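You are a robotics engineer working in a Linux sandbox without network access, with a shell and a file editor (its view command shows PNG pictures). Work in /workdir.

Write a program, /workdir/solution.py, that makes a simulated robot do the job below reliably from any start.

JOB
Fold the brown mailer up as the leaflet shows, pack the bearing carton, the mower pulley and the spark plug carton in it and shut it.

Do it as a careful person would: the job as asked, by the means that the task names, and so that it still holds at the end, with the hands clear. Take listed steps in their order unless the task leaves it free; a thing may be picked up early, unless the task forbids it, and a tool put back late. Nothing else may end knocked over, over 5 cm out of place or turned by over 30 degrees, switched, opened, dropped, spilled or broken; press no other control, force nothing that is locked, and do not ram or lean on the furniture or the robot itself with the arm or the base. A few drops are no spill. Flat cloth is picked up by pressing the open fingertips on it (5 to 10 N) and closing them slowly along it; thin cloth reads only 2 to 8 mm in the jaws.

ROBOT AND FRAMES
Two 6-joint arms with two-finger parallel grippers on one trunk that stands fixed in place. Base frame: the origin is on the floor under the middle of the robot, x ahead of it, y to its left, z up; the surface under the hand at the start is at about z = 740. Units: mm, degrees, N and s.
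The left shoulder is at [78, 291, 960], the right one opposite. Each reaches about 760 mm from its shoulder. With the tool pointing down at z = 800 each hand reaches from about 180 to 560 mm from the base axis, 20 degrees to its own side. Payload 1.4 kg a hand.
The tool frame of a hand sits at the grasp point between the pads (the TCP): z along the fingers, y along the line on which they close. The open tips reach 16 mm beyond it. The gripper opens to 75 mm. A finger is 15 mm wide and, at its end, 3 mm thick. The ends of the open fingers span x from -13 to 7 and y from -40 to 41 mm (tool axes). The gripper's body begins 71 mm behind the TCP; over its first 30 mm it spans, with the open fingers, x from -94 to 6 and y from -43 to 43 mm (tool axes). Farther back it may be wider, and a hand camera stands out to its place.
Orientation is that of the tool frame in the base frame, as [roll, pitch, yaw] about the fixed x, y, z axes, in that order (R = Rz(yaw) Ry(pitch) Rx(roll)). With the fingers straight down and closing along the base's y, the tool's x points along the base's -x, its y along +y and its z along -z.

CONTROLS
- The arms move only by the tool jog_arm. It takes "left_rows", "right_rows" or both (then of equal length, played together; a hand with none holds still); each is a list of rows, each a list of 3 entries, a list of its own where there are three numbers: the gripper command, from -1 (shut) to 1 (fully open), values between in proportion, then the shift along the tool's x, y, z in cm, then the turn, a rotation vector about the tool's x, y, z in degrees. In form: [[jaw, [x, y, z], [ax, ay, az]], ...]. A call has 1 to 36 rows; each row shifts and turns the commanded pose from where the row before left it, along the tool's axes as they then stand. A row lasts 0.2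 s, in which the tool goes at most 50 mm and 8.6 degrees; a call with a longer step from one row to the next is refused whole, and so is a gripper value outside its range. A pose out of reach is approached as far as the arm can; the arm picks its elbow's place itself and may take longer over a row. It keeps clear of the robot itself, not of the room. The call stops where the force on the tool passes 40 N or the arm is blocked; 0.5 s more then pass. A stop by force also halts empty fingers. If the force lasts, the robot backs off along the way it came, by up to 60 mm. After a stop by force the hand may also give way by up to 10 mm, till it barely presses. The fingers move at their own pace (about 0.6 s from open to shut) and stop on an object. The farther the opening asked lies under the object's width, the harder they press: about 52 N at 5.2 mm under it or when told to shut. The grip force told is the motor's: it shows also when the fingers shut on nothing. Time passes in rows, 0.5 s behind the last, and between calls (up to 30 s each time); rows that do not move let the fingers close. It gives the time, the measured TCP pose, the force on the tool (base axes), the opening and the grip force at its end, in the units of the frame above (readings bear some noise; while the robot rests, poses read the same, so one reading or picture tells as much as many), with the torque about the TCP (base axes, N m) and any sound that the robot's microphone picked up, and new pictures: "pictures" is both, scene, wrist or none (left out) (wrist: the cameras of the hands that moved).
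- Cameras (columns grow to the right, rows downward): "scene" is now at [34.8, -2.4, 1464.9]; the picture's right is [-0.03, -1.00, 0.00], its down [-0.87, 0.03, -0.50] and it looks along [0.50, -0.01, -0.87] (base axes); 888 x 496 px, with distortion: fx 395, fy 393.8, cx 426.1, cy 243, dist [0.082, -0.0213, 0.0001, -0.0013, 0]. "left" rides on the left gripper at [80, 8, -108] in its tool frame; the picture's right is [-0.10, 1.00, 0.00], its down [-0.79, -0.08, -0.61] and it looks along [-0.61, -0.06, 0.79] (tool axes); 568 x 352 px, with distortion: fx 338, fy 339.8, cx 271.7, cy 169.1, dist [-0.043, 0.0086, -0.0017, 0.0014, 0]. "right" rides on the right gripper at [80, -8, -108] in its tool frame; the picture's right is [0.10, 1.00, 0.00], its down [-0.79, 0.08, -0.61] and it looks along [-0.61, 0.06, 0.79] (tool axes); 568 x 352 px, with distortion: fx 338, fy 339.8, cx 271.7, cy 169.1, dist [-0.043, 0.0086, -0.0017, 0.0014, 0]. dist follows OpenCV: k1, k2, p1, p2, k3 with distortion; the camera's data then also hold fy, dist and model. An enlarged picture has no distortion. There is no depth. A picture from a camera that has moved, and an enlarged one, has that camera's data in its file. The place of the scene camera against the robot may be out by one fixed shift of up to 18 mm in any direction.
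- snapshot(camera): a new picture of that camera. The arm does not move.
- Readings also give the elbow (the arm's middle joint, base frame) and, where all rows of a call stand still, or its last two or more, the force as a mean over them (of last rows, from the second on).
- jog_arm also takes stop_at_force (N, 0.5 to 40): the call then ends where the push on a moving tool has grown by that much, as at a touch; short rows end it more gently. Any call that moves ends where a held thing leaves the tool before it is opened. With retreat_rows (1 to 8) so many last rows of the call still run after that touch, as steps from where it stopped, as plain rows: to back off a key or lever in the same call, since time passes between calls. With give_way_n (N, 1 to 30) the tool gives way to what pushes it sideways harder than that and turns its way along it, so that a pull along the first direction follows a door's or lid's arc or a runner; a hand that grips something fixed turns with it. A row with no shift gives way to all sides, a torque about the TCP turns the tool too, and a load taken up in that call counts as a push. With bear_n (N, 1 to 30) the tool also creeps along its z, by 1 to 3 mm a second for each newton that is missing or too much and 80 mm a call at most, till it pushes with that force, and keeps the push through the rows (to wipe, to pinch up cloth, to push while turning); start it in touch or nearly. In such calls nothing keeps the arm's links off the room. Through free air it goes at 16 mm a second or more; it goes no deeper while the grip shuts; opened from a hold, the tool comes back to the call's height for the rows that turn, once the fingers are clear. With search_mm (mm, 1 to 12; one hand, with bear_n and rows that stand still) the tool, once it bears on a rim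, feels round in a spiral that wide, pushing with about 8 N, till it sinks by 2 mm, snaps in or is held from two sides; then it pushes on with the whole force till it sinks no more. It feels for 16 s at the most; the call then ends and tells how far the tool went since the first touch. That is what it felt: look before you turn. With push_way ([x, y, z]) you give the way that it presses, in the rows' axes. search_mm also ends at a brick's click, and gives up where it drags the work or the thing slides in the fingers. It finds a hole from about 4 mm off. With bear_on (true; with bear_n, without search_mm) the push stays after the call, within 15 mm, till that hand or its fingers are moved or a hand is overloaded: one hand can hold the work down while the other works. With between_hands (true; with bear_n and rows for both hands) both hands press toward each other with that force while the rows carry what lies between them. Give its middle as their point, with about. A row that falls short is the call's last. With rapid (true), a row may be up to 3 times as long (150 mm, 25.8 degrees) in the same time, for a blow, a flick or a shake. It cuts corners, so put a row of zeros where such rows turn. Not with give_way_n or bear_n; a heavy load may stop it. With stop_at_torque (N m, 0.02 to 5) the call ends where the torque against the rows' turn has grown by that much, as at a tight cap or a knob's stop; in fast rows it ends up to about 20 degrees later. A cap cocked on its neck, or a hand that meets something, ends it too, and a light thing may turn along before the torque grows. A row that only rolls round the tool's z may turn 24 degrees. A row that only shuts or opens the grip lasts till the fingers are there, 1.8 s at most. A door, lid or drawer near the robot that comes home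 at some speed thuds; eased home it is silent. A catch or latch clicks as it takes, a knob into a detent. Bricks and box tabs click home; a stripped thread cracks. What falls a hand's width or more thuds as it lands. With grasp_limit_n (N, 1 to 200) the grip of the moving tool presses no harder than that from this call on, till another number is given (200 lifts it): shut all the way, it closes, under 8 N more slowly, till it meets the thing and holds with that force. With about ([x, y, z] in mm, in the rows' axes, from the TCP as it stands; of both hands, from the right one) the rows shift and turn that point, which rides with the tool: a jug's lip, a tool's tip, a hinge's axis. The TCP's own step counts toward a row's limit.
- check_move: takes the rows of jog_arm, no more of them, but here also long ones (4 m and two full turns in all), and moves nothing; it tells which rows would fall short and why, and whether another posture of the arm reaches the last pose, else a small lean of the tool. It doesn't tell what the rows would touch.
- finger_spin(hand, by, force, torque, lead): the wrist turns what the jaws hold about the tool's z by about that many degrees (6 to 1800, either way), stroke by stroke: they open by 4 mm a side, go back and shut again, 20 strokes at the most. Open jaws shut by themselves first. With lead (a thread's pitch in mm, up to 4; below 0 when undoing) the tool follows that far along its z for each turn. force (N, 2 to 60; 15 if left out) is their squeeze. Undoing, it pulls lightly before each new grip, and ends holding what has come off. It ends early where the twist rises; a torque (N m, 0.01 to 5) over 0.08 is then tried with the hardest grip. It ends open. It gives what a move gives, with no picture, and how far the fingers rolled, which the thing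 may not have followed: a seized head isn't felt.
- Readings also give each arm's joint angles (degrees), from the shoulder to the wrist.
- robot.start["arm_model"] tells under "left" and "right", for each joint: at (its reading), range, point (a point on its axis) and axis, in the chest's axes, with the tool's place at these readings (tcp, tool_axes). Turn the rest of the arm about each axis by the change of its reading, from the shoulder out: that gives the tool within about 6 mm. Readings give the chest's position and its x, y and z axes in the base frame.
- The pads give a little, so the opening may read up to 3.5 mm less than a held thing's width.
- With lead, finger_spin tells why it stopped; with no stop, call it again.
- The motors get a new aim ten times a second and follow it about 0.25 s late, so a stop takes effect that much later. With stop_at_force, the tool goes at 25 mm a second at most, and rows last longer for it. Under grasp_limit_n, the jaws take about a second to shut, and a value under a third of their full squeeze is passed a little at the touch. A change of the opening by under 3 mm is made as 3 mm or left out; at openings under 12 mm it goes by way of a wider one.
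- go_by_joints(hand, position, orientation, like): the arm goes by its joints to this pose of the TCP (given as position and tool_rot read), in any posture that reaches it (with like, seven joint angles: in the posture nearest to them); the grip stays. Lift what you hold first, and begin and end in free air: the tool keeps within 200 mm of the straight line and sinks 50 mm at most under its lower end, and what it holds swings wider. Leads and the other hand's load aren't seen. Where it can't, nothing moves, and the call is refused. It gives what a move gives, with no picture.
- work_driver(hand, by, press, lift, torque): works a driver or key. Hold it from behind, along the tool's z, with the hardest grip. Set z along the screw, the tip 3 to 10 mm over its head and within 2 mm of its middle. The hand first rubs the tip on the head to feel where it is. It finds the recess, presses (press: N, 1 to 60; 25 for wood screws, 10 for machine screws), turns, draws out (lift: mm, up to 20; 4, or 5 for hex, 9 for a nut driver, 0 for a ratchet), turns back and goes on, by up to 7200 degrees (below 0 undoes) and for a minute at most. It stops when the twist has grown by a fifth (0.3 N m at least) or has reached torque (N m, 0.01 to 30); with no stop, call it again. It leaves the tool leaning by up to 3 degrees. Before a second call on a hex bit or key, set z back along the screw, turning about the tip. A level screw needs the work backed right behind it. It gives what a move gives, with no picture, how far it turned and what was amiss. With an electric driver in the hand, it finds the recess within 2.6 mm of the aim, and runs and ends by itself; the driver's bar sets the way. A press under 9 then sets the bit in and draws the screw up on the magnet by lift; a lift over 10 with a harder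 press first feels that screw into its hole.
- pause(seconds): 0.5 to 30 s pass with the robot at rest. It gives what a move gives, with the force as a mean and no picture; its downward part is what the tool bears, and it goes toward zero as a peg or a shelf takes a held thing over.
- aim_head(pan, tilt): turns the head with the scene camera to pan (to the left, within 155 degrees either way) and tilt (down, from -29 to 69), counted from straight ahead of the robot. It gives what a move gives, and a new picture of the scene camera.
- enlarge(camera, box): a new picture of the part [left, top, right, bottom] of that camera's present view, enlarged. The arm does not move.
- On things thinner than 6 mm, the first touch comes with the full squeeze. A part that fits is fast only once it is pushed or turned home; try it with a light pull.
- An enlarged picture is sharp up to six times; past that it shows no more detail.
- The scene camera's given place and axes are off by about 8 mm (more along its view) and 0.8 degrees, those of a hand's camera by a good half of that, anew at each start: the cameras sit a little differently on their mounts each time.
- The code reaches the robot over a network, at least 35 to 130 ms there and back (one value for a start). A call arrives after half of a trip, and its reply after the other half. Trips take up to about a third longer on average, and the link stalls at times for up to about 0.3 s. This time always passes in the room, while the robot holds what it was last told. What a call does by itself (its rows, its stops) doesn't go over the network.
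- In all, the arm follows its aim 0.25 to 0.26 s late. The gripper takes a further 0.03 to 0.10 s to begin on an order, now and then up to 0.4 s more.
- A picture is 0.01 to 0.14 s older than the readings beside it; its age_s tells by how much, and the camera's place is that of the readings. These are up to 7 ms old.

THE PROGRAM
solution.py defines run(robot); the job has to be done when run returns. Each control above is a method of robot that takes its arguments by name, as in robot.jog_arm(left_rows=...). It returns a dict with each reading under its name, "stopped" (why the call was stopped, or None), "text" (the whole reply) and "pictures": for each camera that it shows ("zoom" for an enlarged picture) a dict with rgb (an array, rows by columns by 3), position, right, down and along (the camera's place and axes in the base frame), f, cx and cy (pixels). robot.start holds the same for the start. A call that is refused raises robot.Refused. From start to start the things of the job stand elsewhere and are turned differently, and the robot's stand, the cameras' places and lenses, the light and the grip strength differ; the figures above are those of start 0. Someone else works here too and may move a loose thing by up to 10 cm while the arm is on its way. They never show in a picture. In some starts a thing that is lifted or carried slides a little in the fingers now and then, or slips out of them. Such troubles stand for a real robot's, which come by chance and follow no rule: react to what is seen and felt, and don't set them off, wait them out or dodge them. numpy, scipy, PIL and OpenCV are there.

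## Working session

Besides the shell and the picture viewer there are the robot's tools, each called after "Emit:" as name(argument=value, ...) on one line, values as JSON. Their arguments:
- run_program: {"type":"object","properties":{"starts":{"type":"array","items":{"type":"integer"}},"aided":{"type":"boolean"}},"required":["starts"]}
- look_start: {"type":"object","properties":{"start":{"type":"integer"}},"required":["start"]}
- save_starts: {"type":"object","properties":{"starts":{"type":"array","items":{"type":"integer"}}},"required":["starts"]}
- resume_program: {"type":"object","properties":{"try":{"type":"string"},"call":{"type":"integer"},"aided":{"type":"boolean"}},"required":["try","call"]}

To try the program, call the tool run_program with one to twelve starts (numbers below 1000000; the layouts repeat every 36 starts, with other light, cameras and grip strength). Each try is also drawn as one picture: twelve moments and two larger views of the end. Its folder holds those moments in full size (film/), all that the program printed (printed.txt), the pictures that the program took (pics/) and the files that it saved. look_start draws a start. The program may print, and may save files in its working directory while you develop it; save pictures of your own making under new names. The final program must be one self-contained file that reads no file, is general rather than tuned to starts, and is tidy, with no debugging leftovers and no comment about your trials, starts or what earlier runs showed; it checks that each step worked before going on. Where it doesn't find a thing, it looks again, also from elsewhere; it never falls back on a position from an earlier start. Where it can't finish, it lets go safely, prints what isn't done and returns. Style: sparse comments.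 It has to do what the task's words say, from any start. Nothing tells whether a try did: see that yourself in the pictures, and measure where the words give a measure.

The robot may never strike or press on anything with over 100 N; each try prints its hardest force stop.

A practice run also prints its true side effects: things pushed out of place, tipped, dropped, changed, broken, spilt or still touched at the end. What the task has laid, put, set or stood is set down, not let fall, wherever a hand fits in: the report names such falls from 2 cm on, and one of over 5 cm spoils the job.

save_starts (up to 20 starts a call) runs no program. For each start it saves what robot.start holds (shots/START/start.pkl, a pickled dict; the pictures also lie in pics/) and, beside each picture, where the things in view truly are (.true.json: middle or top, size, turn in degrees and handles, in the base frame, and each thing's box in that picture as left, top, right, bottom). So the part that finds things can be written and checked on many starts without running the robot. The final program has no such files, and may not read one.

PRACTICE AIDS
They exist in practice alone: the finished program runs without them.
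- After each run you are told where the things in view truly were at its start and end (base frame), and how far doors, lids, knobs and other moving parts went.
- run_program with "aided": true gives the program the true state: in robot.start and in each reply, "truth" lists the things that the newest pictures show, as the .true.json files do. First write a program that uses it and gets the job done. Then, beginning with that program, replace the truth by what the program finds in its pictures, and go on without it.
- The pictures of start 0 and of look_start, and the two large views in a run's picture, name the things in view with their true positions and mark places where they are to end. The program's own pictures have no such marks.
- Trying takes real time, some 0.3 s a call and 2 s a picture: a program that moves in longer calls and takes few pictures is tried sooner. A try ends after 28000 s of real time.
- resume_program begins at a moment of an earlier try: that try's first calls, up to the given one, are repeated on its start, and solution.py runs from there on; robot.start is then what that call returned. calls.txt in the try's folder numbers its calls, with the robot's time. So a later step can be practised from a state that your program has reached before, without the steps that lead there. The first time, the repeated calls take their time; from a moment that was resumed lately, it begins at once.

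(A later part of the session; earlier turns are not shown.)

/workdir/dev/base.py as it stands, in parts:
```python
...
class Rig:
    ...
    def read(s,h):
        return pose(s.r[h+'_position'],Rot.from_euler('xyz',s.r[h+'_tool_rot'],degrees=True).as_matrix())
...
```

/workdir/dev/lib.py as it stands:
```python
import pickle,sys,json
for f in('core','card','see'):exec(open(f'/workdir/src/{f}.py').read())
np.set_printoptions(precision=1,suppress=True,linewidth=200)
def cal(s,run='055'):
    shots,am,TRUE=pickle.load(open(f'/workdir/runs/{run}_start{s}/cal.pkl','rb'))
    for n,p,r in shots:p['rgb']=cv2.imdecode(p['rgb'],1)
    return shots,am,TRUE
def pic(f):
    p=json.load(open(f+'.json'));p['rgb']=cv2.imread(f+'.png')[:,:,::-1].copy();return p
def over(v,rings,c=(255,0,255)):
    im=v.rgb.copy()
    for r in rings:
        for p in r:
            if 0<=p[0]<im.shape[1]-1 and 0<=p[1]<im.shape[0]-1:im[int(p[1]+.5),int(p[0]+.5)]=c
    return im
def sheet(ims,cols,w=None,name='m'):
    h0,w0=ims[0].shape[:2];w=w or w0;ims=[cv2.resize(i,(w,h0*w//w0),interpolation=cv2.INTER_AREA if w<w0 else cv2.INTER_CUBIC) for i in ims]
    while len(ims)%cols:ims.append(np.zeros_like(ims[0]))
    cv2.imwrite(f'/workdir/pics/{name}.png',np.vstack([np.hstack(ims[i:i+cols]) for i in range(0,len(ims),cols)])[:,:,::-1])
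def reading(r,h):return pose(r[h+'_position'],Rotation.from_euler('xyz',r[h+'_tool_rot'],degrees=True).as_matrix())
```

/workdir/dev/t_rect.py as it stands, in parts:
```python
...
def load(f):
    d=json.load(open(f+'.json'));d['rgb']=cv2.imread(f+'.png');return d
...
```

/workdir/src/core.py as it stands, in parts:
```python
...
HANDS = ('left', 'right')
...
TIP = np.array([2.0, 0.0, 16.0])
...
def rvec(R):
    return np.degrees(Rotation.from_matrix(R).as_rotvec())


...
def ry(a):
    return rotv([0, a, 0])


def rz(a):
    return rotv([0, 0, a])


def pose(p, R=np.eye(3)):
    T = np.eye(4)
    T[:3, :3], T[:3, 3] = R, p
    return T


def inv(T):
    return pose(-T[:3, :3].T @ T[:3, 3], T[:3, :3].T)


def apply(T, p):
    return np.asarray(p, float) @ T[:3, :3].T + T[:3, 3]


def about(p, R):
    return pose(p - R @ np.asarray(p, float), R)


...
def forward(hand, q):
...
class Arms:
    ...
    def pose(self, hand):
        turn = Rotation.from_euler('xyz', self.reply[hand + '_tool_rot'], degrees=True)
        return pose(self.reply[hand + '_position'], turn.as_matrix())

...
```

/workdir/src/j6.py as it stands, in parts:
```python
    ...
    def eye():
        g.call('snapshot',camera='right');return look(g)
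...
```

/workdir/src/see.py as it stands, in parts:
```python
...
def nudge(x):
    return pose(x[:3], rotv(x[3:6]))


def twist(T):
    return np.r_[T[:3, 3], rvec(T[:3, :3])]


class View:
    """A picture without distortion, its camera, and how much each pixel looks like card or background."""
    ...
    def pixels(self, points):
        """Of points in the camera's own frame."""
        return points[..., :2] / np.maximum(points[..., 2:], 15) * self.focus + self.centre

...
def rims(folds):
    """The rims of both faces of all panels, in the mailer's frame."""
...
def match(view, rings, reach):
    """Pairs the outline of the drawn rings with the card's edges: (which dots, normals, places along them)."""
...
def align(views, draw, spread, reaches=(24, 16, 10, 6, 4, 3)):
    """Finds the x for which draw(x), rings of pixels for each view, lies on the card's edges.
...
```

View /workdir/pics/m.png

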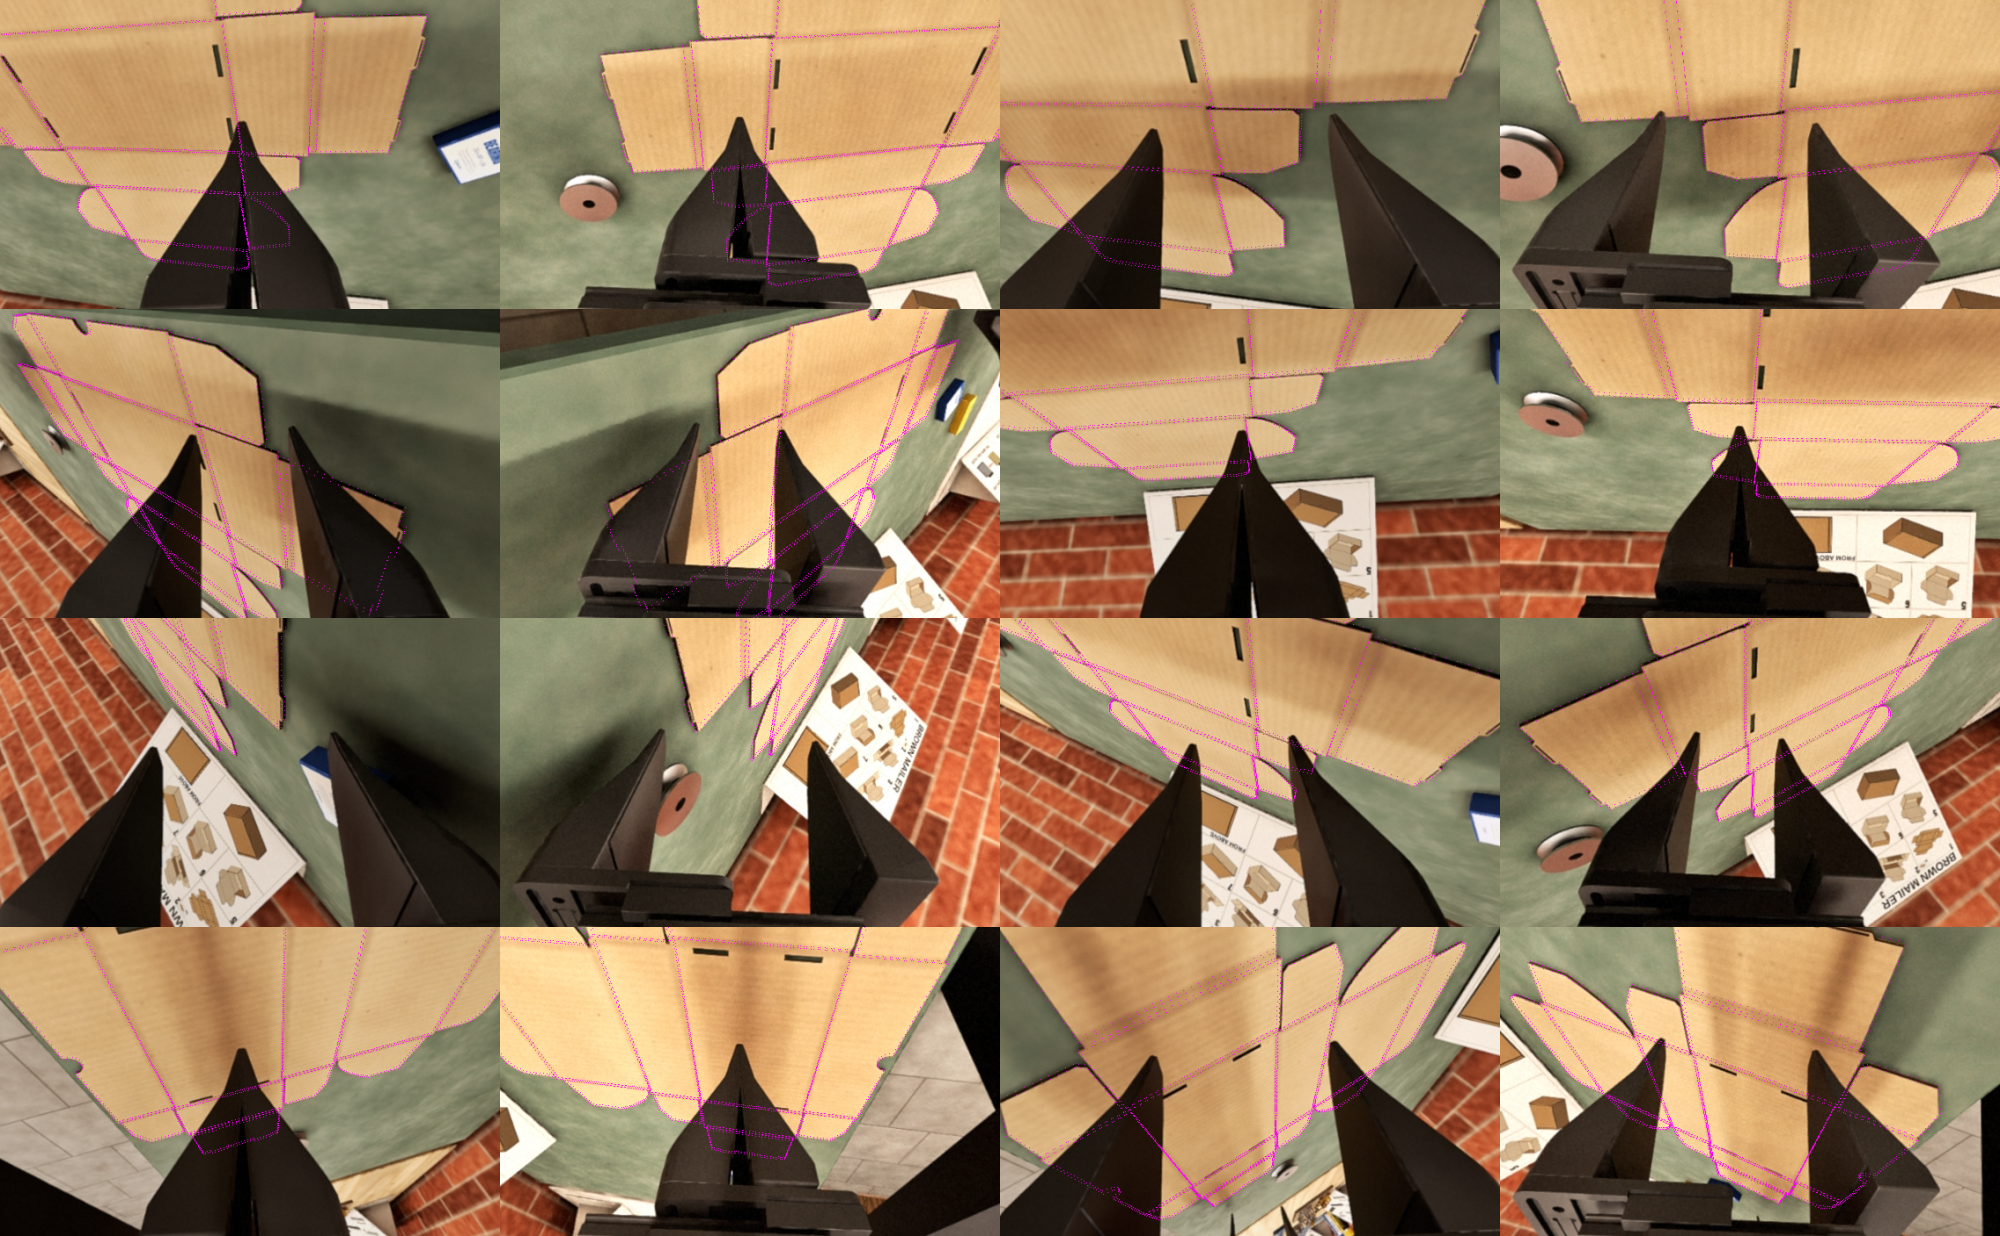

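```bash
cd /workdir && cat > dev/c2.py <<'E'
exec(open('/workdir/dev/lib.py').read())
out=pickle.load(open('/workdir/dev/c1.pkl','rb'))
for s,(res,M,am) in out.items():
    for h in HANDS:
        D=[(np.delete(r[h+'_joint angles'],2),reading(r,h),C,Ct,sd,sh) for n,C,Ct,sh,sd,r in res if n==h]
        fk=np.array([twist(inv(T)@forward(h,q)) for q,T,*_ in D])
        def model(x,q,T,C):
            return pose([*x[12:14],0])@forward(h,q+x[:6])@inv(forward(h,q))@C@nudge(x[6:12])
        def tipres(x):
            o=[]
            for q,T,C,Ct,sd,sh in D:
                P=model(x,q,T,C);t=apply(inv(C)@T,TIP)
                o.append(np.r_[apply(Ct,t)-apply(P,t),rvec(Ct[:3,:3]@P[:3,:3].T)])
            return np.array(o)
        f=lambda x:np.r_[(tipres(x)/[2,2,2,.7,.7,.7]).ravel(),x[:6]/4,x[6:9]/8,x[9:12]/.6,x[12:]/.5]
        x=least_squares(f,np.zeros(14),loss='soft_l1').x;e=tipres(x)
        print(s,h,'dq',x[:6],'mount',x[6:12],'rms',np.sqrt((e**2).mean(0)),'fk',np.abs(fk).max(0))
        if s==7:
            for d,r in zip(D,e):print('    ',d[0].round(),r)
E
python3 dev/c2.py
```

```text
7 left dq [ 1.9 -1.6  1.9 -3.6  2.2  1. ] mount [-2.1 -4.2 10.7 -0.1  0.1  0.1] rms [4.  3.7 1.5 0.5 0.6 0.3] fk [0.7 0.6 0.3 0.1 0.2 0.1]
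     [ 29.  17. 110.  48.  81.  29.] [ 0.  -0.9  0.4 -0.2  0.4  0.3]
     [22. 40. 90. 46. 79. 23.] [-5.3  1.4 -1.8  0.2  0.4  0.4]
     [ 10.  20. 142.  10.  51.  13.] [-0.1 -2.5 -3.2 -0.2 -1.2  0.3]
     [ 43.  16. 118.  24. 108.  40.] [1.1 0.3 0.7 0.5 0.7 0.2]
     [-17.  31. 138.  -9.  30.   8.] [-11.3  11.    1.6  -0.2  -0.4   0.5]
     [ 26.   2. 152. -11.  77.  37.] [ 1.3 -0.8  1.7  0.5 -0.3  0.5]
     [ 42.  21. 106.  36.  85. -49.] [ 3.5 -1.2  1.   0.9  0.4 -0.4]
     [ 31.   8. 144.  -4.  87. -62.] [-1.3 -4.2  0.5  0.9 -0.   0.1]
     [  9.  23. 109.  37.  42.  14.] [-2.3 -0.2 -0.4  0.5 -0.9  0.3]
     [  8.  22. 102.  64.  65.   4.] [-1.4  0.2 -1.4 -0.4 -0.4  0. ]
     [ 29.  17. 109.  49.  81.  29.] [-0.3 -1.4  0.6 -0.   0.3  0.3]
7 right dq [-0.5  0.3 -0.8  1.9  0.9  4.7] mount [-1.  -0.7 -1.1  0.3  0.3  0.3] rms [2.7 3.  3.5 0.4 0.3 0.5] fk [0.3 0.3 0.4 0.1 0.1 0.1]
     [ 14.  11. 118.  50.  80.  14.] [ 0.5 -0.9  0.7 -0.2  0.1 -0.4]
     [10. 36. 97. 45. 79. 10.] [-1.7  3.5  3.9 -0.7 -0.  -0. ]
     [-11.  24. 137.  29.  51. -14.] [ 1.2  1.2  1.6 -0.5 -0.5 -0.2]
     [ 30.   6. 132.  18. 103.  27.] [ 0.2 -3.7 -2.6  0.5  0.1  0.4]
     [-33.  39. 119.  30.  29. -23.] [ 5.   6.9 -0.2 -0.1 -0.1  1.2]
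     [  3.  -2. 155.  -3.  64.  17.] [-4.  -0.   0.8  0.3  0.6 -0.4]
     [ 29.  10. 120.  34.  81. -61.] [ 2.4 -3.8  3.4 -0.8  0.5  0.1]
     [ 11.   1. 152.  -2.  77. -80.] [-0.6 -2.1  0.   0.5  0.4  0. ]
     [ -6.  26. 104.  55.  40.  -9.] [ 2.2 -0.  -8.8  0.5 -0.4  0.7]
     [ -8.  24.  99.  71.  67. -13.] [ 4.8  1.7 -4.7  0.1 -0.2  0. ]
     [ 14.  11. 118.  50.  80.  14.] [-0.3 -0.2  0.6 -0.3 -0.1 -0.3]
0 left dq [-0.1  0.2 -0.5  1.3  1.   2.1] mount [-2.5 -0.5  5.1 -0.1  0.2  0.1] rms [2.4 1.9 1.9 0.2 0.4 0.3] fk [0.4 0.5 0.3 0.1 0.1 0. ]
0 right dq [-0.4 -0.1  0.2  0.5  0.8  3.8] mount [1.3 2.7 6.4 0.1 0.1 0.2] rms [2.7 2.3 2.  0.2 0.3 0.5] fk [0.5 0.4 0.4 0.1 0.1 0.1]
2 left dq [ 0.1 -0.3  0.5 -0.9 -1.3 -2.8] mount [-5.3  0.8  1.8  0.   0.1  0.2] rms [1.2 1.5 1.2 0.3 0.3 0.2] fk [0.4 0.5 0.4 0.1 0.1 0.1]
2 right dq [-0.2  0.6 -0.6  0.7 -0.8 -0.4] mount [ 1.7  1.8  9.1  0.4 -0.2 -0.2] rms [2.3 1.7 2.  0.2 0.3 0.3] fk [0.5 0.5 0.3 0.1 0.1 0.1]
5 left dq [ 1.  -0.8  2.4 -4.9  0.5  1.8] mount [-1.3  4.4  4.6 -0.1  0.9  0.5] rms [2.5 3.3 1.1 0.5 0.8 0.5] fk [0.3 0.3 0.3 0.1 0.1 0.1]
5 right dq [-1.5  0.6 -1.6  3.3 -2.1 -2.9] mount [ 7.1  2.5 14.9  0.1  0.5  0.2] rms [3.5 4.1 2.3 0.3 0.4 0.3] fk [0.4 0.4 0.3 0.1 0.1 0.1]
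```

```bash
cd /workdir && cat > dev/c3.py <<'E'
exec(open('/workdir/dev/lib.py').read())
out=pickle.load(open('/workdir/dev/c1.pkl','rb'));R0=rims({});ALL=np.concatenate(R0);B={}
for s,(res,M,am) in out.items():
    shots,_,_=cal(s)
    for h in HANDS:
        L=[]
        for (n,C,Ct,sh,sd,r),(_,p,_) in zip(res,shots):
            if n!=h:continue
            v=View(p);K=inv(Ct)@M
            draw=lambda x:[[v.pixels(apply(nudge(x)@K,q)) for q in R0]]
            x,share,sd=align([v],draw,[60,60,60,9,9,9],(5,4,3,3))
            i,nn,pl,_=match(v,draw(x)[0],3);e=(np.concatenate(draw(x)[0])[i]*nn).sum(1)-pl
            L.append(dict(q=np.delete(r[h+'_joint angles'],2),T=reading(r,h),C=C,Ct=M@inv(nudge(x)@K),P=apply(M,ALL[i]),n=nn,pl=pl,e=e,F=r[h+'_ft_force']))
        B[s,h]=L;print(s,h,np.array([len(d['e']) for d in L]),np.array([np.median(np.abs(d['e']))*10 for d in L]),np.array([np.mean(d['e'])*10 for d in L]).mean().round(1))
pickle.dump(B,open('/workdir/dev/c3.pkl','wb'))
E
python3 dev/c3.py; cat > dev/c4.py <<'E'
exec(open('/workdir/dev/lib.py').read())
B=pickle.load(open('/workdir/dev/c3.pkl','rb'))
FOC=np.array([338,339.8]);CEN=np.array([271.7,169.1])
def pix(C,d):
    p=apply(inv(C),d['P']);return ((p[:,:2]/p[:,2:]*FOC+CEN)*d['n']).sum(1)-d['pl']
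def grav(h,q):
    def U(q):
        R=np.eye(3);p=np.zeros(3);e=0
        for turn,link,m in((q[1],[0,0,264],1.5),(q[2]-90,[245,0,60],1.),(q[3],[74,0,0],.45)):
            R=R@ry(turn);e+=m*(p+R@link*.55)[2];p=p+R@link
        return 9.81e-3*(e+1.0*(apply(forward(h,q),[-30,0,-120])[2]-960))
    return np.array([-(U(q+d)-U(q))/np.radians(.01) for d in np.eye(6)*.01])
for (s,h),L in B.items():
    for d in L:d['g']=grav(h,d['q'])
    def cam(x,d,k=None):
        dq=x[:6]+x[15:21]*d['g']*[0,.1,.1,1,1,1]+x[21:27]*np.tanh(d['g']/.05)+(0 if k is None else x[27+6*k:33+6*k])
        return pose([*x[12:14],0])@about([380,0,0],rz(x[14]))@forward(h,d['q']+dq)@inv(forward(h,d['q']))@d['C']@nudge(x[6:12])
    o='%d %s'%(s,h[0])
    for name,a,b,c in(('off',1e-4,1e-4,0),('flex',1,1e-4,0),('play',1e-4,1,0),('each',1e-4,1e-4,1)):
        sp=np.r_[[4]*6,8,8,10,.6,.6,.6,.5,.5,.3,[a]*6,[b]*6,[.5]*(66*c)]
        f=lambda y:np.r_[np.concatenate([pix(cam(y*sp,d,k if c else None),d) for k,d in enumerate(L)])*.4,y]
        x=least_squares(f,np.zeros(len(sp)),loss='soft_l1',max_nfev=12).x*sp
        e=np.concatenate([pix(cam(x,d,k if c else None),d) for k,d in enumerate(L)])
        o+=' | %s %.2f'%(name,np.median(np.abs(e)))
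        if name=='off':o+=' %s %s'%(x[:6],x[6:12])
        if name=='flex':o+=str(x[16:21])
        if name=='play':o+=str(x[22:27])
        if c:
            E=x[27:].reshape(-1,6);o+=str(E.std(0)*10)
            t=np.array([apply(cam(x,d,k)-cam(x,d),apply(inv(d['C'])@d['T'],TIP)) for k,d in enumerate(L)]);o+=' tip%s'%t.std(0)
    print(o)
E
time python3 dev/c4.py
```

```text
7 left [180 182 232 176 115 196 164 281 193 211 236] [2.5 2.5 2.5 2.5 2.5 2.5 2.5 2.5 2.5 2.5 2.5] -0.0
7 right [172 166 134 162 137 226 101 304 177 206 239] [2.5 2.5 2.5 2.5 2.5 2.5 2.5 2.5 2.5 2.5 2.5] 0.3
0 left [176 149 143 160 144 234 101 293 192 232 228] [2.5 2.5 2.5 2.5 2.5 2.5 2.5 2.5 2.5 2.5 2.5] 0.3
0 right [166 168 132 175 112 212  79 268 165 271 206] [2.5 2.5 2.5 2.5 2.5 2.5 2.5 2.5 2.5 2.5 2.5] 0.3
2 left [167 162 213 195 164 190 165 257 201 235 197] [2.5 2.5 2.5 2.5 2.5 2.5 2.5 2.5 2.5 2.5 2.5] -0.0
2 right [186 151 182 152 143 249 162 295 179 265 239] [2.5 2.5 2.5 2.5 2.5 2.5 2.5 2.5 2.5 2.5 2.5] 0.1
5 left [163 129   0 176 192 165 153 251 206 209 205] [2.5 2.5 nan 2.5 2.5 2.5 2.5 2.5 2.5 2.5 2.5] nan
5 right [204 130  49 190 186 198 109 220 189 258 175] [2.5 2.5 2.5 2.5 2.5 2.5 2.5 2.5 2.5 2.5 2.5] -0.0
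7 l | off 0.77 [ 1.6 -0.5  0.7 -3.3  2.1 -0.9] [-1.  -3.3 13.8 -0.2  0.  -0.2] | flex 0.64[1.3 0.2 0.5 0.5 1.2] | play 0.77[-0.   0.   0.  -0.1  0.1] | each 0.29[2.8 1.5 2.2 2.5 1.9 2.4] tip[1.5 1.2 0.5]
7 r | off 0.63 [-0.4 -0.4  1.1  1.1  0.8  6.1] [ 0.1  0.1 -6.4 -0.   0.   0.1] | flex 0.50[ 0.4  1.1  0.5 -0.  -0.8] | play 0.62[-0.   0.   0.1 -0.1 -0.1] | each 0.32[3.1 3.4 2.4 4.  1.6 1.9] tip[1.6 1.7 1.6]
0 l | off 0.63 [ 0.4 -0.3  1.1  0.7  0.9  2.2] [-2.8  0.4  1.5 -0.4  0.5  0. ] | flex 0.55[0.4 1.2 0.6 0.2 0.1] | play 0.65[-0.   0.   0.1 -0.  -0. ] | each 0.27[2.7 2.4 2.3 3.  1.  0.8] tip[1.4 1.6 1.2]
0 r | off 0.72 [-0.2 -0.6  1.3  0.2  0.6  4.5] [ 2.7  3.6  3.8  0.  -0.1  0.1] | flex 0.55[ 0.6  1.2  0.6 -0.3 -0.4] | play 0.73[-0.   0.1  0.  -0.2 -0. ] | each 0.29[2.3 2.  1.1 3.4 1.1 1.4] tip[1.  1.5 1.1]
2 l | off 0.58 [-0.1 -0.1  0.7 -1.4 -1.5 -3.5] [-3.4  3.1  4.5  0.3 -0.1  0.1] | flex 0.60[0.7 0.4 0.4 0.2 0.1] | play 0.60[ 0.   0.   0.1 -0.  -0. ] | each 0.29[1.3 1.7 1.3 2.6 1.3 1.5] tip[0.9 0.6 1. ]
2 r | off 0.68 [-0.3  0.2  0.3  0.6 -0.8 -0.5] [ 1.2  2.   9.2  0.3 -0.2 -0.2] | flex 0.53[ 0.4  1.   0.4  0.2 -0.3] | play 0.63[ 0.  -0.   0.1 -0.2 -0.1] | each 0.31[2.  2.3 1.4 4.4 1.4 2.1] tip[1.5 1.2 1.3]
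5 l | off 0.68 [ 0.5 -0.5  0.9 -3.4  0.6  1. ] [-0.3  1.7 12.8 -0.4  0.7  0.3] | flex 0.53[ 1.   1.3  0.4  0.2 -0.8] | play 0.67[-0.   0.  -0.  -0.1 -0.2] | each 0.30[2.4 2.1 1.6 1.4 1.3 2.3] tip[1.3 1.3 1. ]
5 r | off 0.70 [-1.2 -0.5  1.6  1.2 -2.5 -2.4] [ 5.2  4.4  9.2 -0.1  0.4  0.3] | flex 0.63[ 0.8  0.9  0.2 -0.2 -0.5] | play 0.85[-0.   0.   0.1 -0.2 -0.1] | each 0.37[2.2 1.2 1.2 1.6 2.3 2. ] tip[1.1 1.6 0.8]
numpy/_core/fromnumeric.py:3860: RuntimeWarning: Mean of empty slice.
  return _methods._mean(a, axis=axis, dtype=dtype,
numpy/_core/_methods.py:144: RuntimeWarning: invalid value encountered in scalar divide
  ret = ret.dtype.type(ret / rcount)

real	0m27.144s
user	0m48.407s
sys	0m0.084s
```

```bash
cd /workdir
cat > dev/c5.py <<'E'
exec(open('/workdir/dev/lib.py').read())
ims=[]
for s in(7,0,2,5):
    shots,am,TRUE=cal(s)
    for h in HANDS:
        V=[(View(p),r) for n,p,r in shots if n==h and r[h+'_grip_width']>73]
        v,r=V[0];K=inv(v.pose)@reading(r,h)
        if s==7:print(inv(K).round(3),[r[h+'_grip_width'] for _,r in V])
        mx=np.max([v.rgb for v,_ in V],0)
        for y in(-37.5,37.5):
            c=v.pixels(apply(K,[5,y,16]));x0,y0=int(c[0])-30,int(c[1])-20
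            im=cv2.resize(mx[y0:y0+60,x0:x0+60],None,fx=4,fy=4,interpolation=cv2.INTER_CUBIC)
            for P in([7,y,16],[-1,y,16],[7,y*1.08,16],[-1,y*1.08,16],[7,y,6]):
                cv2.circle(im,tuple(np.int32((v.pixels(apply(K,P))-[x0,y0]+.5)*4)),2,(255,0,255),-1)
            ims.append(im)
sheet(ims,8)
E
python3 dev/c5.py; grep -h -o '"foot_top_z": \[[0-9.]*' shots/*/pics/*scene.true.json | sort | uniq -c | head
```

```text
[[  -0.1   -0.8   -0.6   78. ]
 [   1.    -0.1   -0.1    7.7]
 [  -0.    -0.6    0.8 -106.9]
 [   0.     0.     0.     1. ]] [75.0, 74.9, 75.0, 75.0]
[[   0.1   -0.8   -0.6   79.7]
 [   1.     0.1    0.1   -8.7]
 [  -0.    -0.6    0.8 -107.9]
 [   0.     0.     0.     1. ]] [75.0, 74.8, 74.8, 74.3]
     80 "foot_top_z": [740.0
```

View /workdir/pics/m.png

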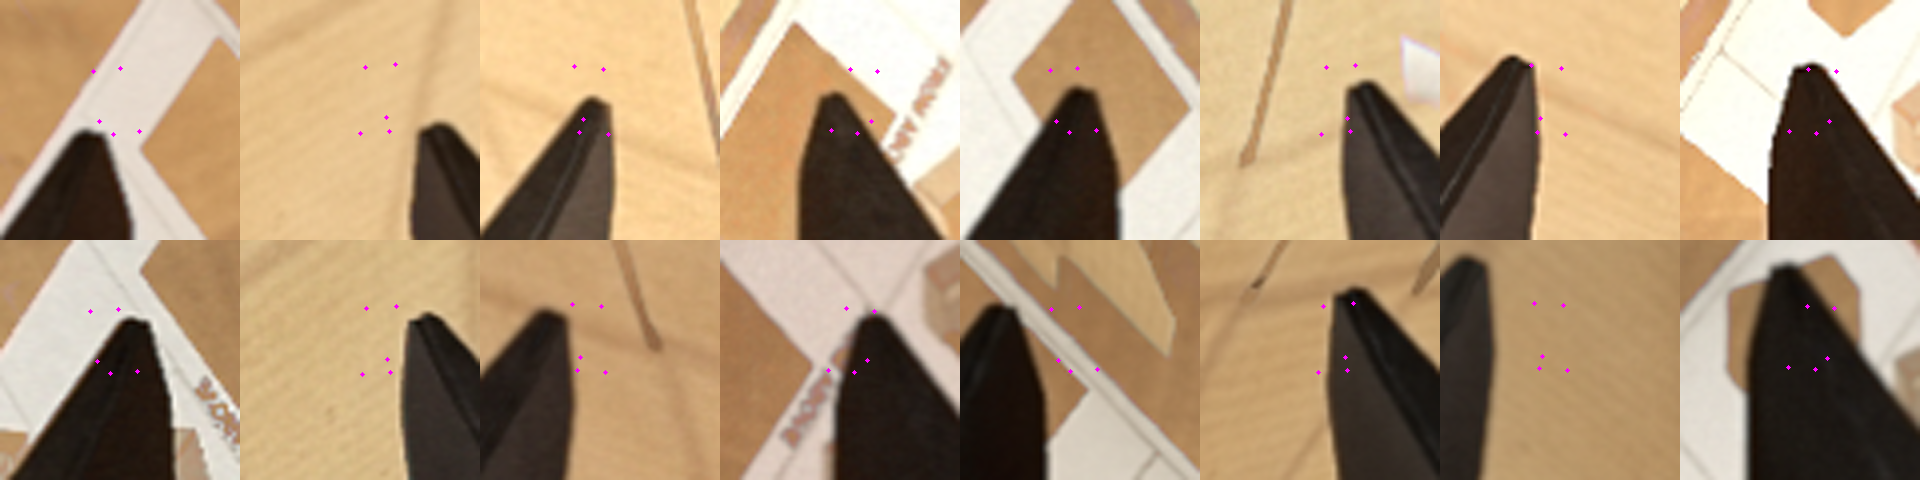

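```bash
cd /workdir && cat > dev/c6.py <<'E'
exec(open('/workdir/dev/lib.py').read())
def fingertips(views):
    dark=np.max([v.rgb.max(2) for v in views],0)<100
    n,lab,st,_=cv2.connectedComponentsWithStats(np.uint8(dark))
    dark=np.isin(lab,[i for i in range(1,n) if st[i,4]>3000]);c=int(views[0].centre[0]);out=[]
    for a,b in((c-130,c-30),(c+30,c+130)):
        y,x=np.nonzero(dark[60:,a:b]);top=y<y.min()+3;out.append([a+x[top].mean(),60+y[top].mean()-1.5])
    return np.array(out)
MOUNT={(7,'l'):[-1,-3.3,13.8],(7,'r'):[.1,.1,-6.4],(0,'l'):[-2.8,.4,1.5],(0,'r'):[2.7,3.6,3.8],(2,'l'):[-3.4,3.1,4.5],(2,'r'):[1.2,2,9.2],(5,'l'):[-.3,1.7,12.8],(5,'r'):[5.2,4.4,9.2]}
def mount(v,K,px,F=[5,39,16]):
    P=np.array([[F[0],-F[1],F[2]],F])
    return least_squares(lambda x:(v.pixels(apply(K,P)-x)-px).ravel(),np.zeros(3)).x
for s in(7,0,2,5):
    shots,am,TRUE=cal(s)
    for h in HANDS:
        V=[(View(p),r) for n,p,r in shots if n==h and r[h+'_grip_width']>73]
        v,r=V[0];K=inv(v.pose)@reading(r,h);px=fingertips([v for v,_ in V])
        print(s,h,px.ravel(),mount(v,K,px),mount(v,K,px)-MOUNT[s,h[0]],np.std([twist(inv(reading(r,h))@v.pose)[:3] for v,r in V],0),twist(inv(K))[:3])
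A=[]
for s in range(20):
    d=pickle.load(open(f'/workdir/shots/{s}/start.pkl','rb'))
    for h in HANDS:
        v=View(d['pictures'][h]);K=inv(v.pose)@reading(d,h)
        try:A.append(mount(v,K,fingertips([v])))
        except Exception as e:pass
A=np.array(A);print(len(A),np.median(A,0),A.std(0));print(A.T)
E
python3 dev/c6.py
```

```text
7 left [173.7 146.7 379.1 129.8] [-1.6 -5.9 14.2] [-0.6 -2.6  0.4] [0.8 0.3 0.2] [  78.     7.7 -106.9]
7 right [182.4 126.7 358.  140.6] [ 1.3 -0.8 -5.5] [ 1.2 -0.9  0.9] [0.5 0.4 0.3] [  79.7   -8.7 -107.9]
0 left [181.4 137.8 369.1 121.8] [-1.9 -0.6  2.9] [ 0.9 -1.   1.4] [0.8 0.1 0.3] [  78.8    8.4 -107.1]
0 right [172.  112.9 361.9 129.7] [2.1 1.8 4.7] [-0.6 -1.8  0.9] [0.5 0.2 0.2] [  78.5   -8.1 -107.6]
2 left [186.1 135.6 375.7 119. ] [-3.8  0.3  4.3] [-0.4 -2.8 -0.2] [0.6 0.  0.2] [  79.     8.2 -107. ]
2 right [171.4 118.7 368.  134.7] [ 1.1 -0.4 10.7] [-0.1 -2.4  1.5] [0.6 0.1 0.3] [  79.4   -8.2 -108.5]
5 left [164.1 132.7 370.1 113.8] [ 2.7  0.6 15.7] [ 3.  -1.1  2.9] [0.2 0.4 0.2] [  79.2    7.1 -107. ]
5 right [161.4 107.8 356.4 124.8] [5.5 5.  9.6] [0.3 0.6 0.4] [0.2 0.9 0.2] [  80.4   -8.3 -108. ]
40 [0.8 6.1 3. ] [ 5.9 15.1 28.3]
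[[ -1.8   2.6  12.2  -0.7  -5.7   4.7   2.8   0.7  -4.6   2.8   4.1   7.4   2.2  -1.8   8.4   1.5  -1.2  -3.    4.3   3.2  -2.8   2.8  11.4   1.4   3.7  -2.5  -1.3  -0.3 -15.5 -17.3 -13.7  -2.2
    0.4   0.8  -0.8   2.9  -1.3   6.3  -1.9   1.2]
 [ -0.1   2.3   8.2  -1.5   0.5   8.9  -0.4   2.    9.4  -0.5  24.3   4.3  19.   14.2  13.7  -0.5   9.7   8.   16.8   6.4   7.9  13.3  57.4  -2.2   0.6  -4.4   0.6  -2.5  59.2  21.3  41.2   0.9
   39.9  -1.4   2.9  12.3   9.    5.7  -0.8  -1.1]
 [  2.9   5.5  -7.6  -0.8  13.   24.7   2.5  -2.7  24.6 -12.3  -7.6  15.6 -25.2   1.1 -12.5  -5.4  13.7  13.5  -1.8  32.3  17.1  11.7 -81.    5.6   4.3   4.9  -6.3  -5.5 -87.8 -46.4 -97.7   1.8
  -26.2   3.1   5.4  11.1  19.3  23.6   9.5   5.2]]
```

```bash
cd /workdir && cat dev/clear.py; cat runs/032_start7/printed.txt | cut -c1-220
```

```text
import sys,os;D='/workdir/dev'
exec(open(D+'/kin.py').read());exec(open(D+'/model.py').read())
import cv2
from scipy.spatial import cKDTree
def boxpts(x0,x1,y0,y1,z0,z1,st=7):
    g=[np.linspace(a,b,max(2,int(abs(b-a)/st)+2)) for a,b in((x0,x1),(y0,y1),(z0,z1))]
    return np.stack(np.meshgrid(*g),-1).reshape(-1,3)
def ball(c,r):
    k=np.arange(70)+.5;z=1-2*k/70;a=k*2.39996;s=np.sqrt(1-z*z);return c+r*np.c_[s*np.cos(a),s*np.sin(a),z]
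def hand(h,T,jaw):
    w=(jaw+1)*18.75;o={}
    for s,n in((1,'f+'),(-1,'f-')):
        P=[]
        for d in list(range(0,30,3))+list(range(30,88,6)):
            x0=np.interp(d,[0,30,70,87],[-1,-31,-70,-94]);t=np.interp(d,[0,30,70,87],[3,9,27,20])
            P+=[[x,s*(w+y),16-d] for x in np.linspace(x0,7,int((7-x0)/5)+2) for y in (0,t*np.interp(x,[x0,x0+.5*(7-x0),7],[.5,1,1]))]
        o[n]=np.array(P)
    o['body']=boxpts(-94,6,-45,45,-101,-68,10)
    o['motor']=np.array([[-44+30*cosd(a),30*sind(a),z] for a in range(0,360,30) for z in range(-170,-100,10)])
    sg=1 if h=='left' else -1
    o['cam']=np.vstack([boxpts(72,100,sg*8-13,sg*8+13,-134,-102),boxpts(0,80,-9,9,-115,-97)])
    o={k:v@T[:3,:3].T+T[:3,3] for k,v in o.items()}
    q=ik(h,T)
    if q is not None:
        P=fk(h,q,True)[1]
        o['wrist']=np.vstack([ball(P[3],48),ball(P[2],48)]);o['arm']=np.vstack([ball(p,38) for p in np.linspace(P[2],P[1],6)[1:]])
    return o
def polydist(poly,Q):
    A=np.array(poly,float);B=np.roll(A,-1,0);E=B-A;d=Q[:,None,:2]-A
    t=np.clip((d*E).sum(2)/(E*E).sum(1),0,1);e=np.linalg.norm(d-t[...,None]*E,axis=2).min(1)
    y=Q[:,1:2];cr=((A[:,1]>y)!=(B[:,1]>y))&(Q[:,:1]<A[:,0]+(y-A[:,1])*E[:,0]/np.where(E[:,1]==0,1e-9,E[:,1]))
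    e=np.where(cr.sum(1)%2==1,0,e)
    return np.hypot(e,Q[:,2]-1.5)-1.5
def check(tag,M,ang,lim=10,**hs):
    out=[];H={}
    for h,(T,j) in hs.items():
        T=M@T;H[h]=P=hand(h,T,j);m=margin(h,T);s=[]
        for part,X in P.items():
            Y=X@inv(M)[:3,:3].T+inv(M)[:3,3]
            if Y[:,2].min()<lim:s.append('%s/table %.0f'%(part,Y[:,2].min()))
            for n in PANELS:
                I=inv(place(n,ang));d=polydist(PANELS[n][3],Y@I[:3,:3].T+I[:3,3]).min()
                if d<lim and not(place(n,ang)[2,2]>.999 and abs(place(n,ang)[2,3])<1):s.append('%s/%s %.0f'%(part,n,d))
            c=np.linalg.norm(np.maximum(0,np.c_[X[:,0]-155,X[:,2]-895]),axis=1).min()
            if c<25 and part!='arm':s.append('%s/CHEST %.0f'%(part,c))
        out.append('%s m%.0f %s'%(h[0].upper(),m,', '.join(s)))
    if len(H)==2:
        d=cKDTree(np.vstack(list(H['left'].values()))).query(np.vstack(list(H['right'].values())))[0].min()
        out.append('arms %.0f'%d)
    print(tag,' | '.join(out))
def draw(M,ang,views=((-60,25),(0,5),(-90,5)),S=380,**hs):
    ims=[]
    for az,el in views:
        f=-np.array([cosd(el)*cosd(az),cosd(el)*sind(az),sind(el)]);r=unit(np.cross(f,[0,0,1]));d=np.cross(f,r);k=S/560
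        pr=lambda X:np.c_[(X-[0,20,110])@r*k+S/2,(X-[0,20,110])@d*k+S/2]
        im=np.full((S,S,3),255,np.uint8);items=[]
        for n in PANELS:
            T=place(n,ang);X=np.c_[PANELS[n][3],np.full(len(PANELS[n][3]),1.5)]@T[:3,:3].T+T[:3,3]
            cv2.polylines(im,[pr(X).astype(np.int32)],True,(30,90,170),1,cv2.LINE_AA)
        for h,(T,j) in hs.items():
            for part,X in hand(h,M@T,j).items():
                Y=X@inv(M)[:3,:3].T+inv(M)[:3,3];o=im.copy()
                cv2.fillPoly(o,[cv2.convexHull(pr(Y).astype(np.int32))],(200,60,0) if h=='left' else (0,130,0));im=cv2.addWeighted(im,.7,o,.3,0)
        ims.append(im)
    return np.hstack(ims)
TIP=np.array([2,0,16.])
def tl(p,z,x,y=0):
    R=frame(z,x);return pose(np.array(p,float)-R@(TIP+[0,y,0]),R)
def mir(T):return np.diag([-1.,1,1,1])@T@np.diag([1.,-1,1,1])
def work(x,y=0,yaw=-90):return pose([x,y,740],rz(yaw))
up ([361.0, -47.0, 742.0], -91.0, 0) lbe=38 rbe=44
pair ([360.0, -48.0, 742.0], -91.0, 0) lbe=16 rbe=18
pinch l e[ 4 0 10] r[-1 -2 1] w2 r e[-0 -1 -3] r[3 0 3] w2 | ([359.0, -62.0, 748.0], -91.0, 3) lbe=43 llw=1 low=2 rbe=38
regrip l e[ 2 -1 4] r[-2 -2 2] w2 r e[-0 0 4] r[-1 1 -1] w2 | ([356.0, -46.0, 745.0], -99.0, 3) bw=34 lbe=46 llw=1 rbe=38
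moved l e[ 6 -14  8] r[-6 -4 0] w2 r e[1 5 9] r[2 2 0] w2 | ([401.0, -17.0, 759.0], -86.0, 7) bw=78 lbe=3 llw=1 rbe=14 rlw=-8 row=5
top l e[ 1 -5 5] r[-6 -4 0] w4 r e[-5 6 33] r[5 4 3] w3 | ([410.0, -17.0, 747.0], -81.0, 5) bw=141 lbe=-9 llw=1 low=1 rbe=-5 rfe=1 riw=1 rlw=-22 rwt=1
90 l e[ 4 -11  2] r[-4 -3 0] w2 r e[-1 11 8] r[5 1 1] w2 | ([407.0, -20.0, 756.0], -84.0, 5) bw=88 lbe=-4 llw=1 rbe=10 riw=1 rlw=-15 row=2 rwt=1
moved l e[ 3 -13  2] r[-5 -3 1] w2 r e[-0 8 8] r[4 1 1] w2 | ([425.0, -19.0, 756.0], -84.0, 5) bw=87 lbe=-4 llw=1 rbe=10 riw=1 rlw=-16 row=2 rwt=1
regrip l e[ 0 -1 -1] r[-0 -0 -1] w2 r e[-2 2 8] r[0 1 0] w2 | ([428.0, -1.0, 750.0], -92.0, 5) lbe=57 lfe=1 llw=1 rbe=57 riw=1 rlw=-10 row=4 rwt=1
ear l e[-2 3 1] r[ 1 1 -0] w2 r e[ 0 -3 6] r[-2 2 -0] w2 | ([433.0, 3.0, 752.0], -93.0, 5) bw=90 lbe=58 llw=1 l=-3 rbe=138 rlw=-10 row=4 rwt=1
free l e[-3 -2 -3] r[-1 -0 1] w2 r e[ 0 -1 0] r[-0 1 0] w26 | ([430.0, 0.0, 749.0], -90.0, 4) bw=88 lbe=57 lfe=1 llw=1 rbe=82 rlw=-10 row=4 rwt=1
ear l e[-10 -12 -7] r[-4 3 -2] w2 r e[-15 26 26] r[5 5 0] w0 | ([422.0, -1.0, 750.0], -88.0, 1) bw=86 lbe=132 lfe=1 llw=1 low=4 lwt=2 l=-1 rbe=82 rfe=1 riw=6 row=-10 rwt=4
free l e[-1 0 -3] r[-0 -0 -0] w26 r e[-15 26 26] r[5 5 0] w0 | ([425.0, 0.0, 744.0], -89.0, 1) lbe=79 lfe=1 llw=1 low=3 lwt=1 l=-1 rbe=82 rfe=1 row=1
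end ([425.0, 0.0, 744.0], -89.0, 1) lbe=79 lfe=1 liw=1 llw=1 low=3 lwt=1 rbe=82 rlw=-10 row=1
up ([417.0, -5.0, 741.0], -90.0, 0) lbe=79 lfe=44 liw=2 low=5 lwt=2 rbe=82 rfe=46
pair ([420.0, -22.0, 741.0], -88.0, 0) lbe=79 lfe=19 liw=1 lwt=1 rbe=82 rfe=20
pinch l e[-1 2 -0] r[-1 0 2] w2 r e[-3 1 4] r[1 1 0] w3 | ([425.0, -23.0, 744.0], -91.0, 1) fw=1 lbe=78 lfe=41 liw=1 lwt=1 rbe=82 rfe=38
regrip l e[1 1 3] r[ 1 -1 -0] w2 r e[-2 5 4] r[2 1 2] w2 | ([434.0, -26.0, 744.0], -93.0, 2) fw=34 lbe=78 lfe=37 liw=1 rbe=82 rfe=39
moved l e[4 8 8] r[ 1 -2 0] w2 r e[-5 10 5] r[5 1 2] w2 | ([359.0, 4.0, 753.0], -88.0, 5) fw=83 lbe=78 lfe=11 low=3 lwt=2 rbe=82 rfe=2
top l e[ 8 9 35] r[-3 -3 4] w3 r e[-1 8 16] r[7 5 3] w3 | ([348.0, 6.0, 745.0], -82.0, 3) fw=142 lbe=78 lfe=-6 lwt=1 rbe=82 rfe=-12
90 l e[ 6 -8 10] r[-4 -4 1] w2 r e[-4 4 5] r[2 2 1] w2 | ([343.0, 7.0, 753.0], -84.0, 4) fw=93 lbe=78 lfe=8 low=2 lwt=3 rbe=82 rfe=-7
moved l e[ 7 -7 10] r[-2 -3 1] w2 r e[-2 9 6] r[3 1 1] w2 | ([403.0, 7.0, 754.0], -82.0, 5) bw=67 fw=91 lbe=78 lfe=10 low=2 lwt=2 rbe=82 rfe=-9
regrip l e[-2 -0 2] r[ 0 -0 -0] w2 r e[-0 -1 1] r[ 0 0 -0] w2 | ([406.0, 0.0, 749.0], -91.0, 3) fw=88 lbe=78 lfe=35 low=3 lwt=1 rbe=82 rfe=30
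ear l e[7 5 4] r[ 2 -1 -1] w2 r e[-2 4 -3] r[ 2 -1 -1] w3 | ([403.0, -15.0, 748.0], -95.0, 3) bw=68 fw=86 lbe=78 lfe=32 low=2 lwt=1 rbe=82 rfe=140
free l e[3 0 4] r[ 0 -0 -0] w2 r e[ 2 1 -2] r[ 0 -1 0] w26 | ([404.0, -7.0, 748.0], -92.0, 3) fw=87 lbe=78 lfe=34 low=2 lwt=1 rbe=82 rfe=81 rlw=-10
ear l e[-12  1  8] r[-0 1 1] w2 r e[-18 21 22] r[4 6 0] w0 | ([404.0, -3.0, 746.0], -94.0, 2) fw=90 lbe=78 lfe=138 lwt=1 rbe=82 rfe=81 row=2
free l e[-3 -0 -2] r[-0 -0 -0] w26 r e[-18 21 22] r[5 6 0] w0 | ([403.0, -3.0, 742.0], -93.0, 0) fw=85 lbe=78 lfe=82 rbe=82 rfe=81 rlw=-10
end ([403.0, -3.0, 742.0], -93.0, 0) lbe=78 lfe=82 lwt=1 rbe=82 rfe=81 rlw=-10
```

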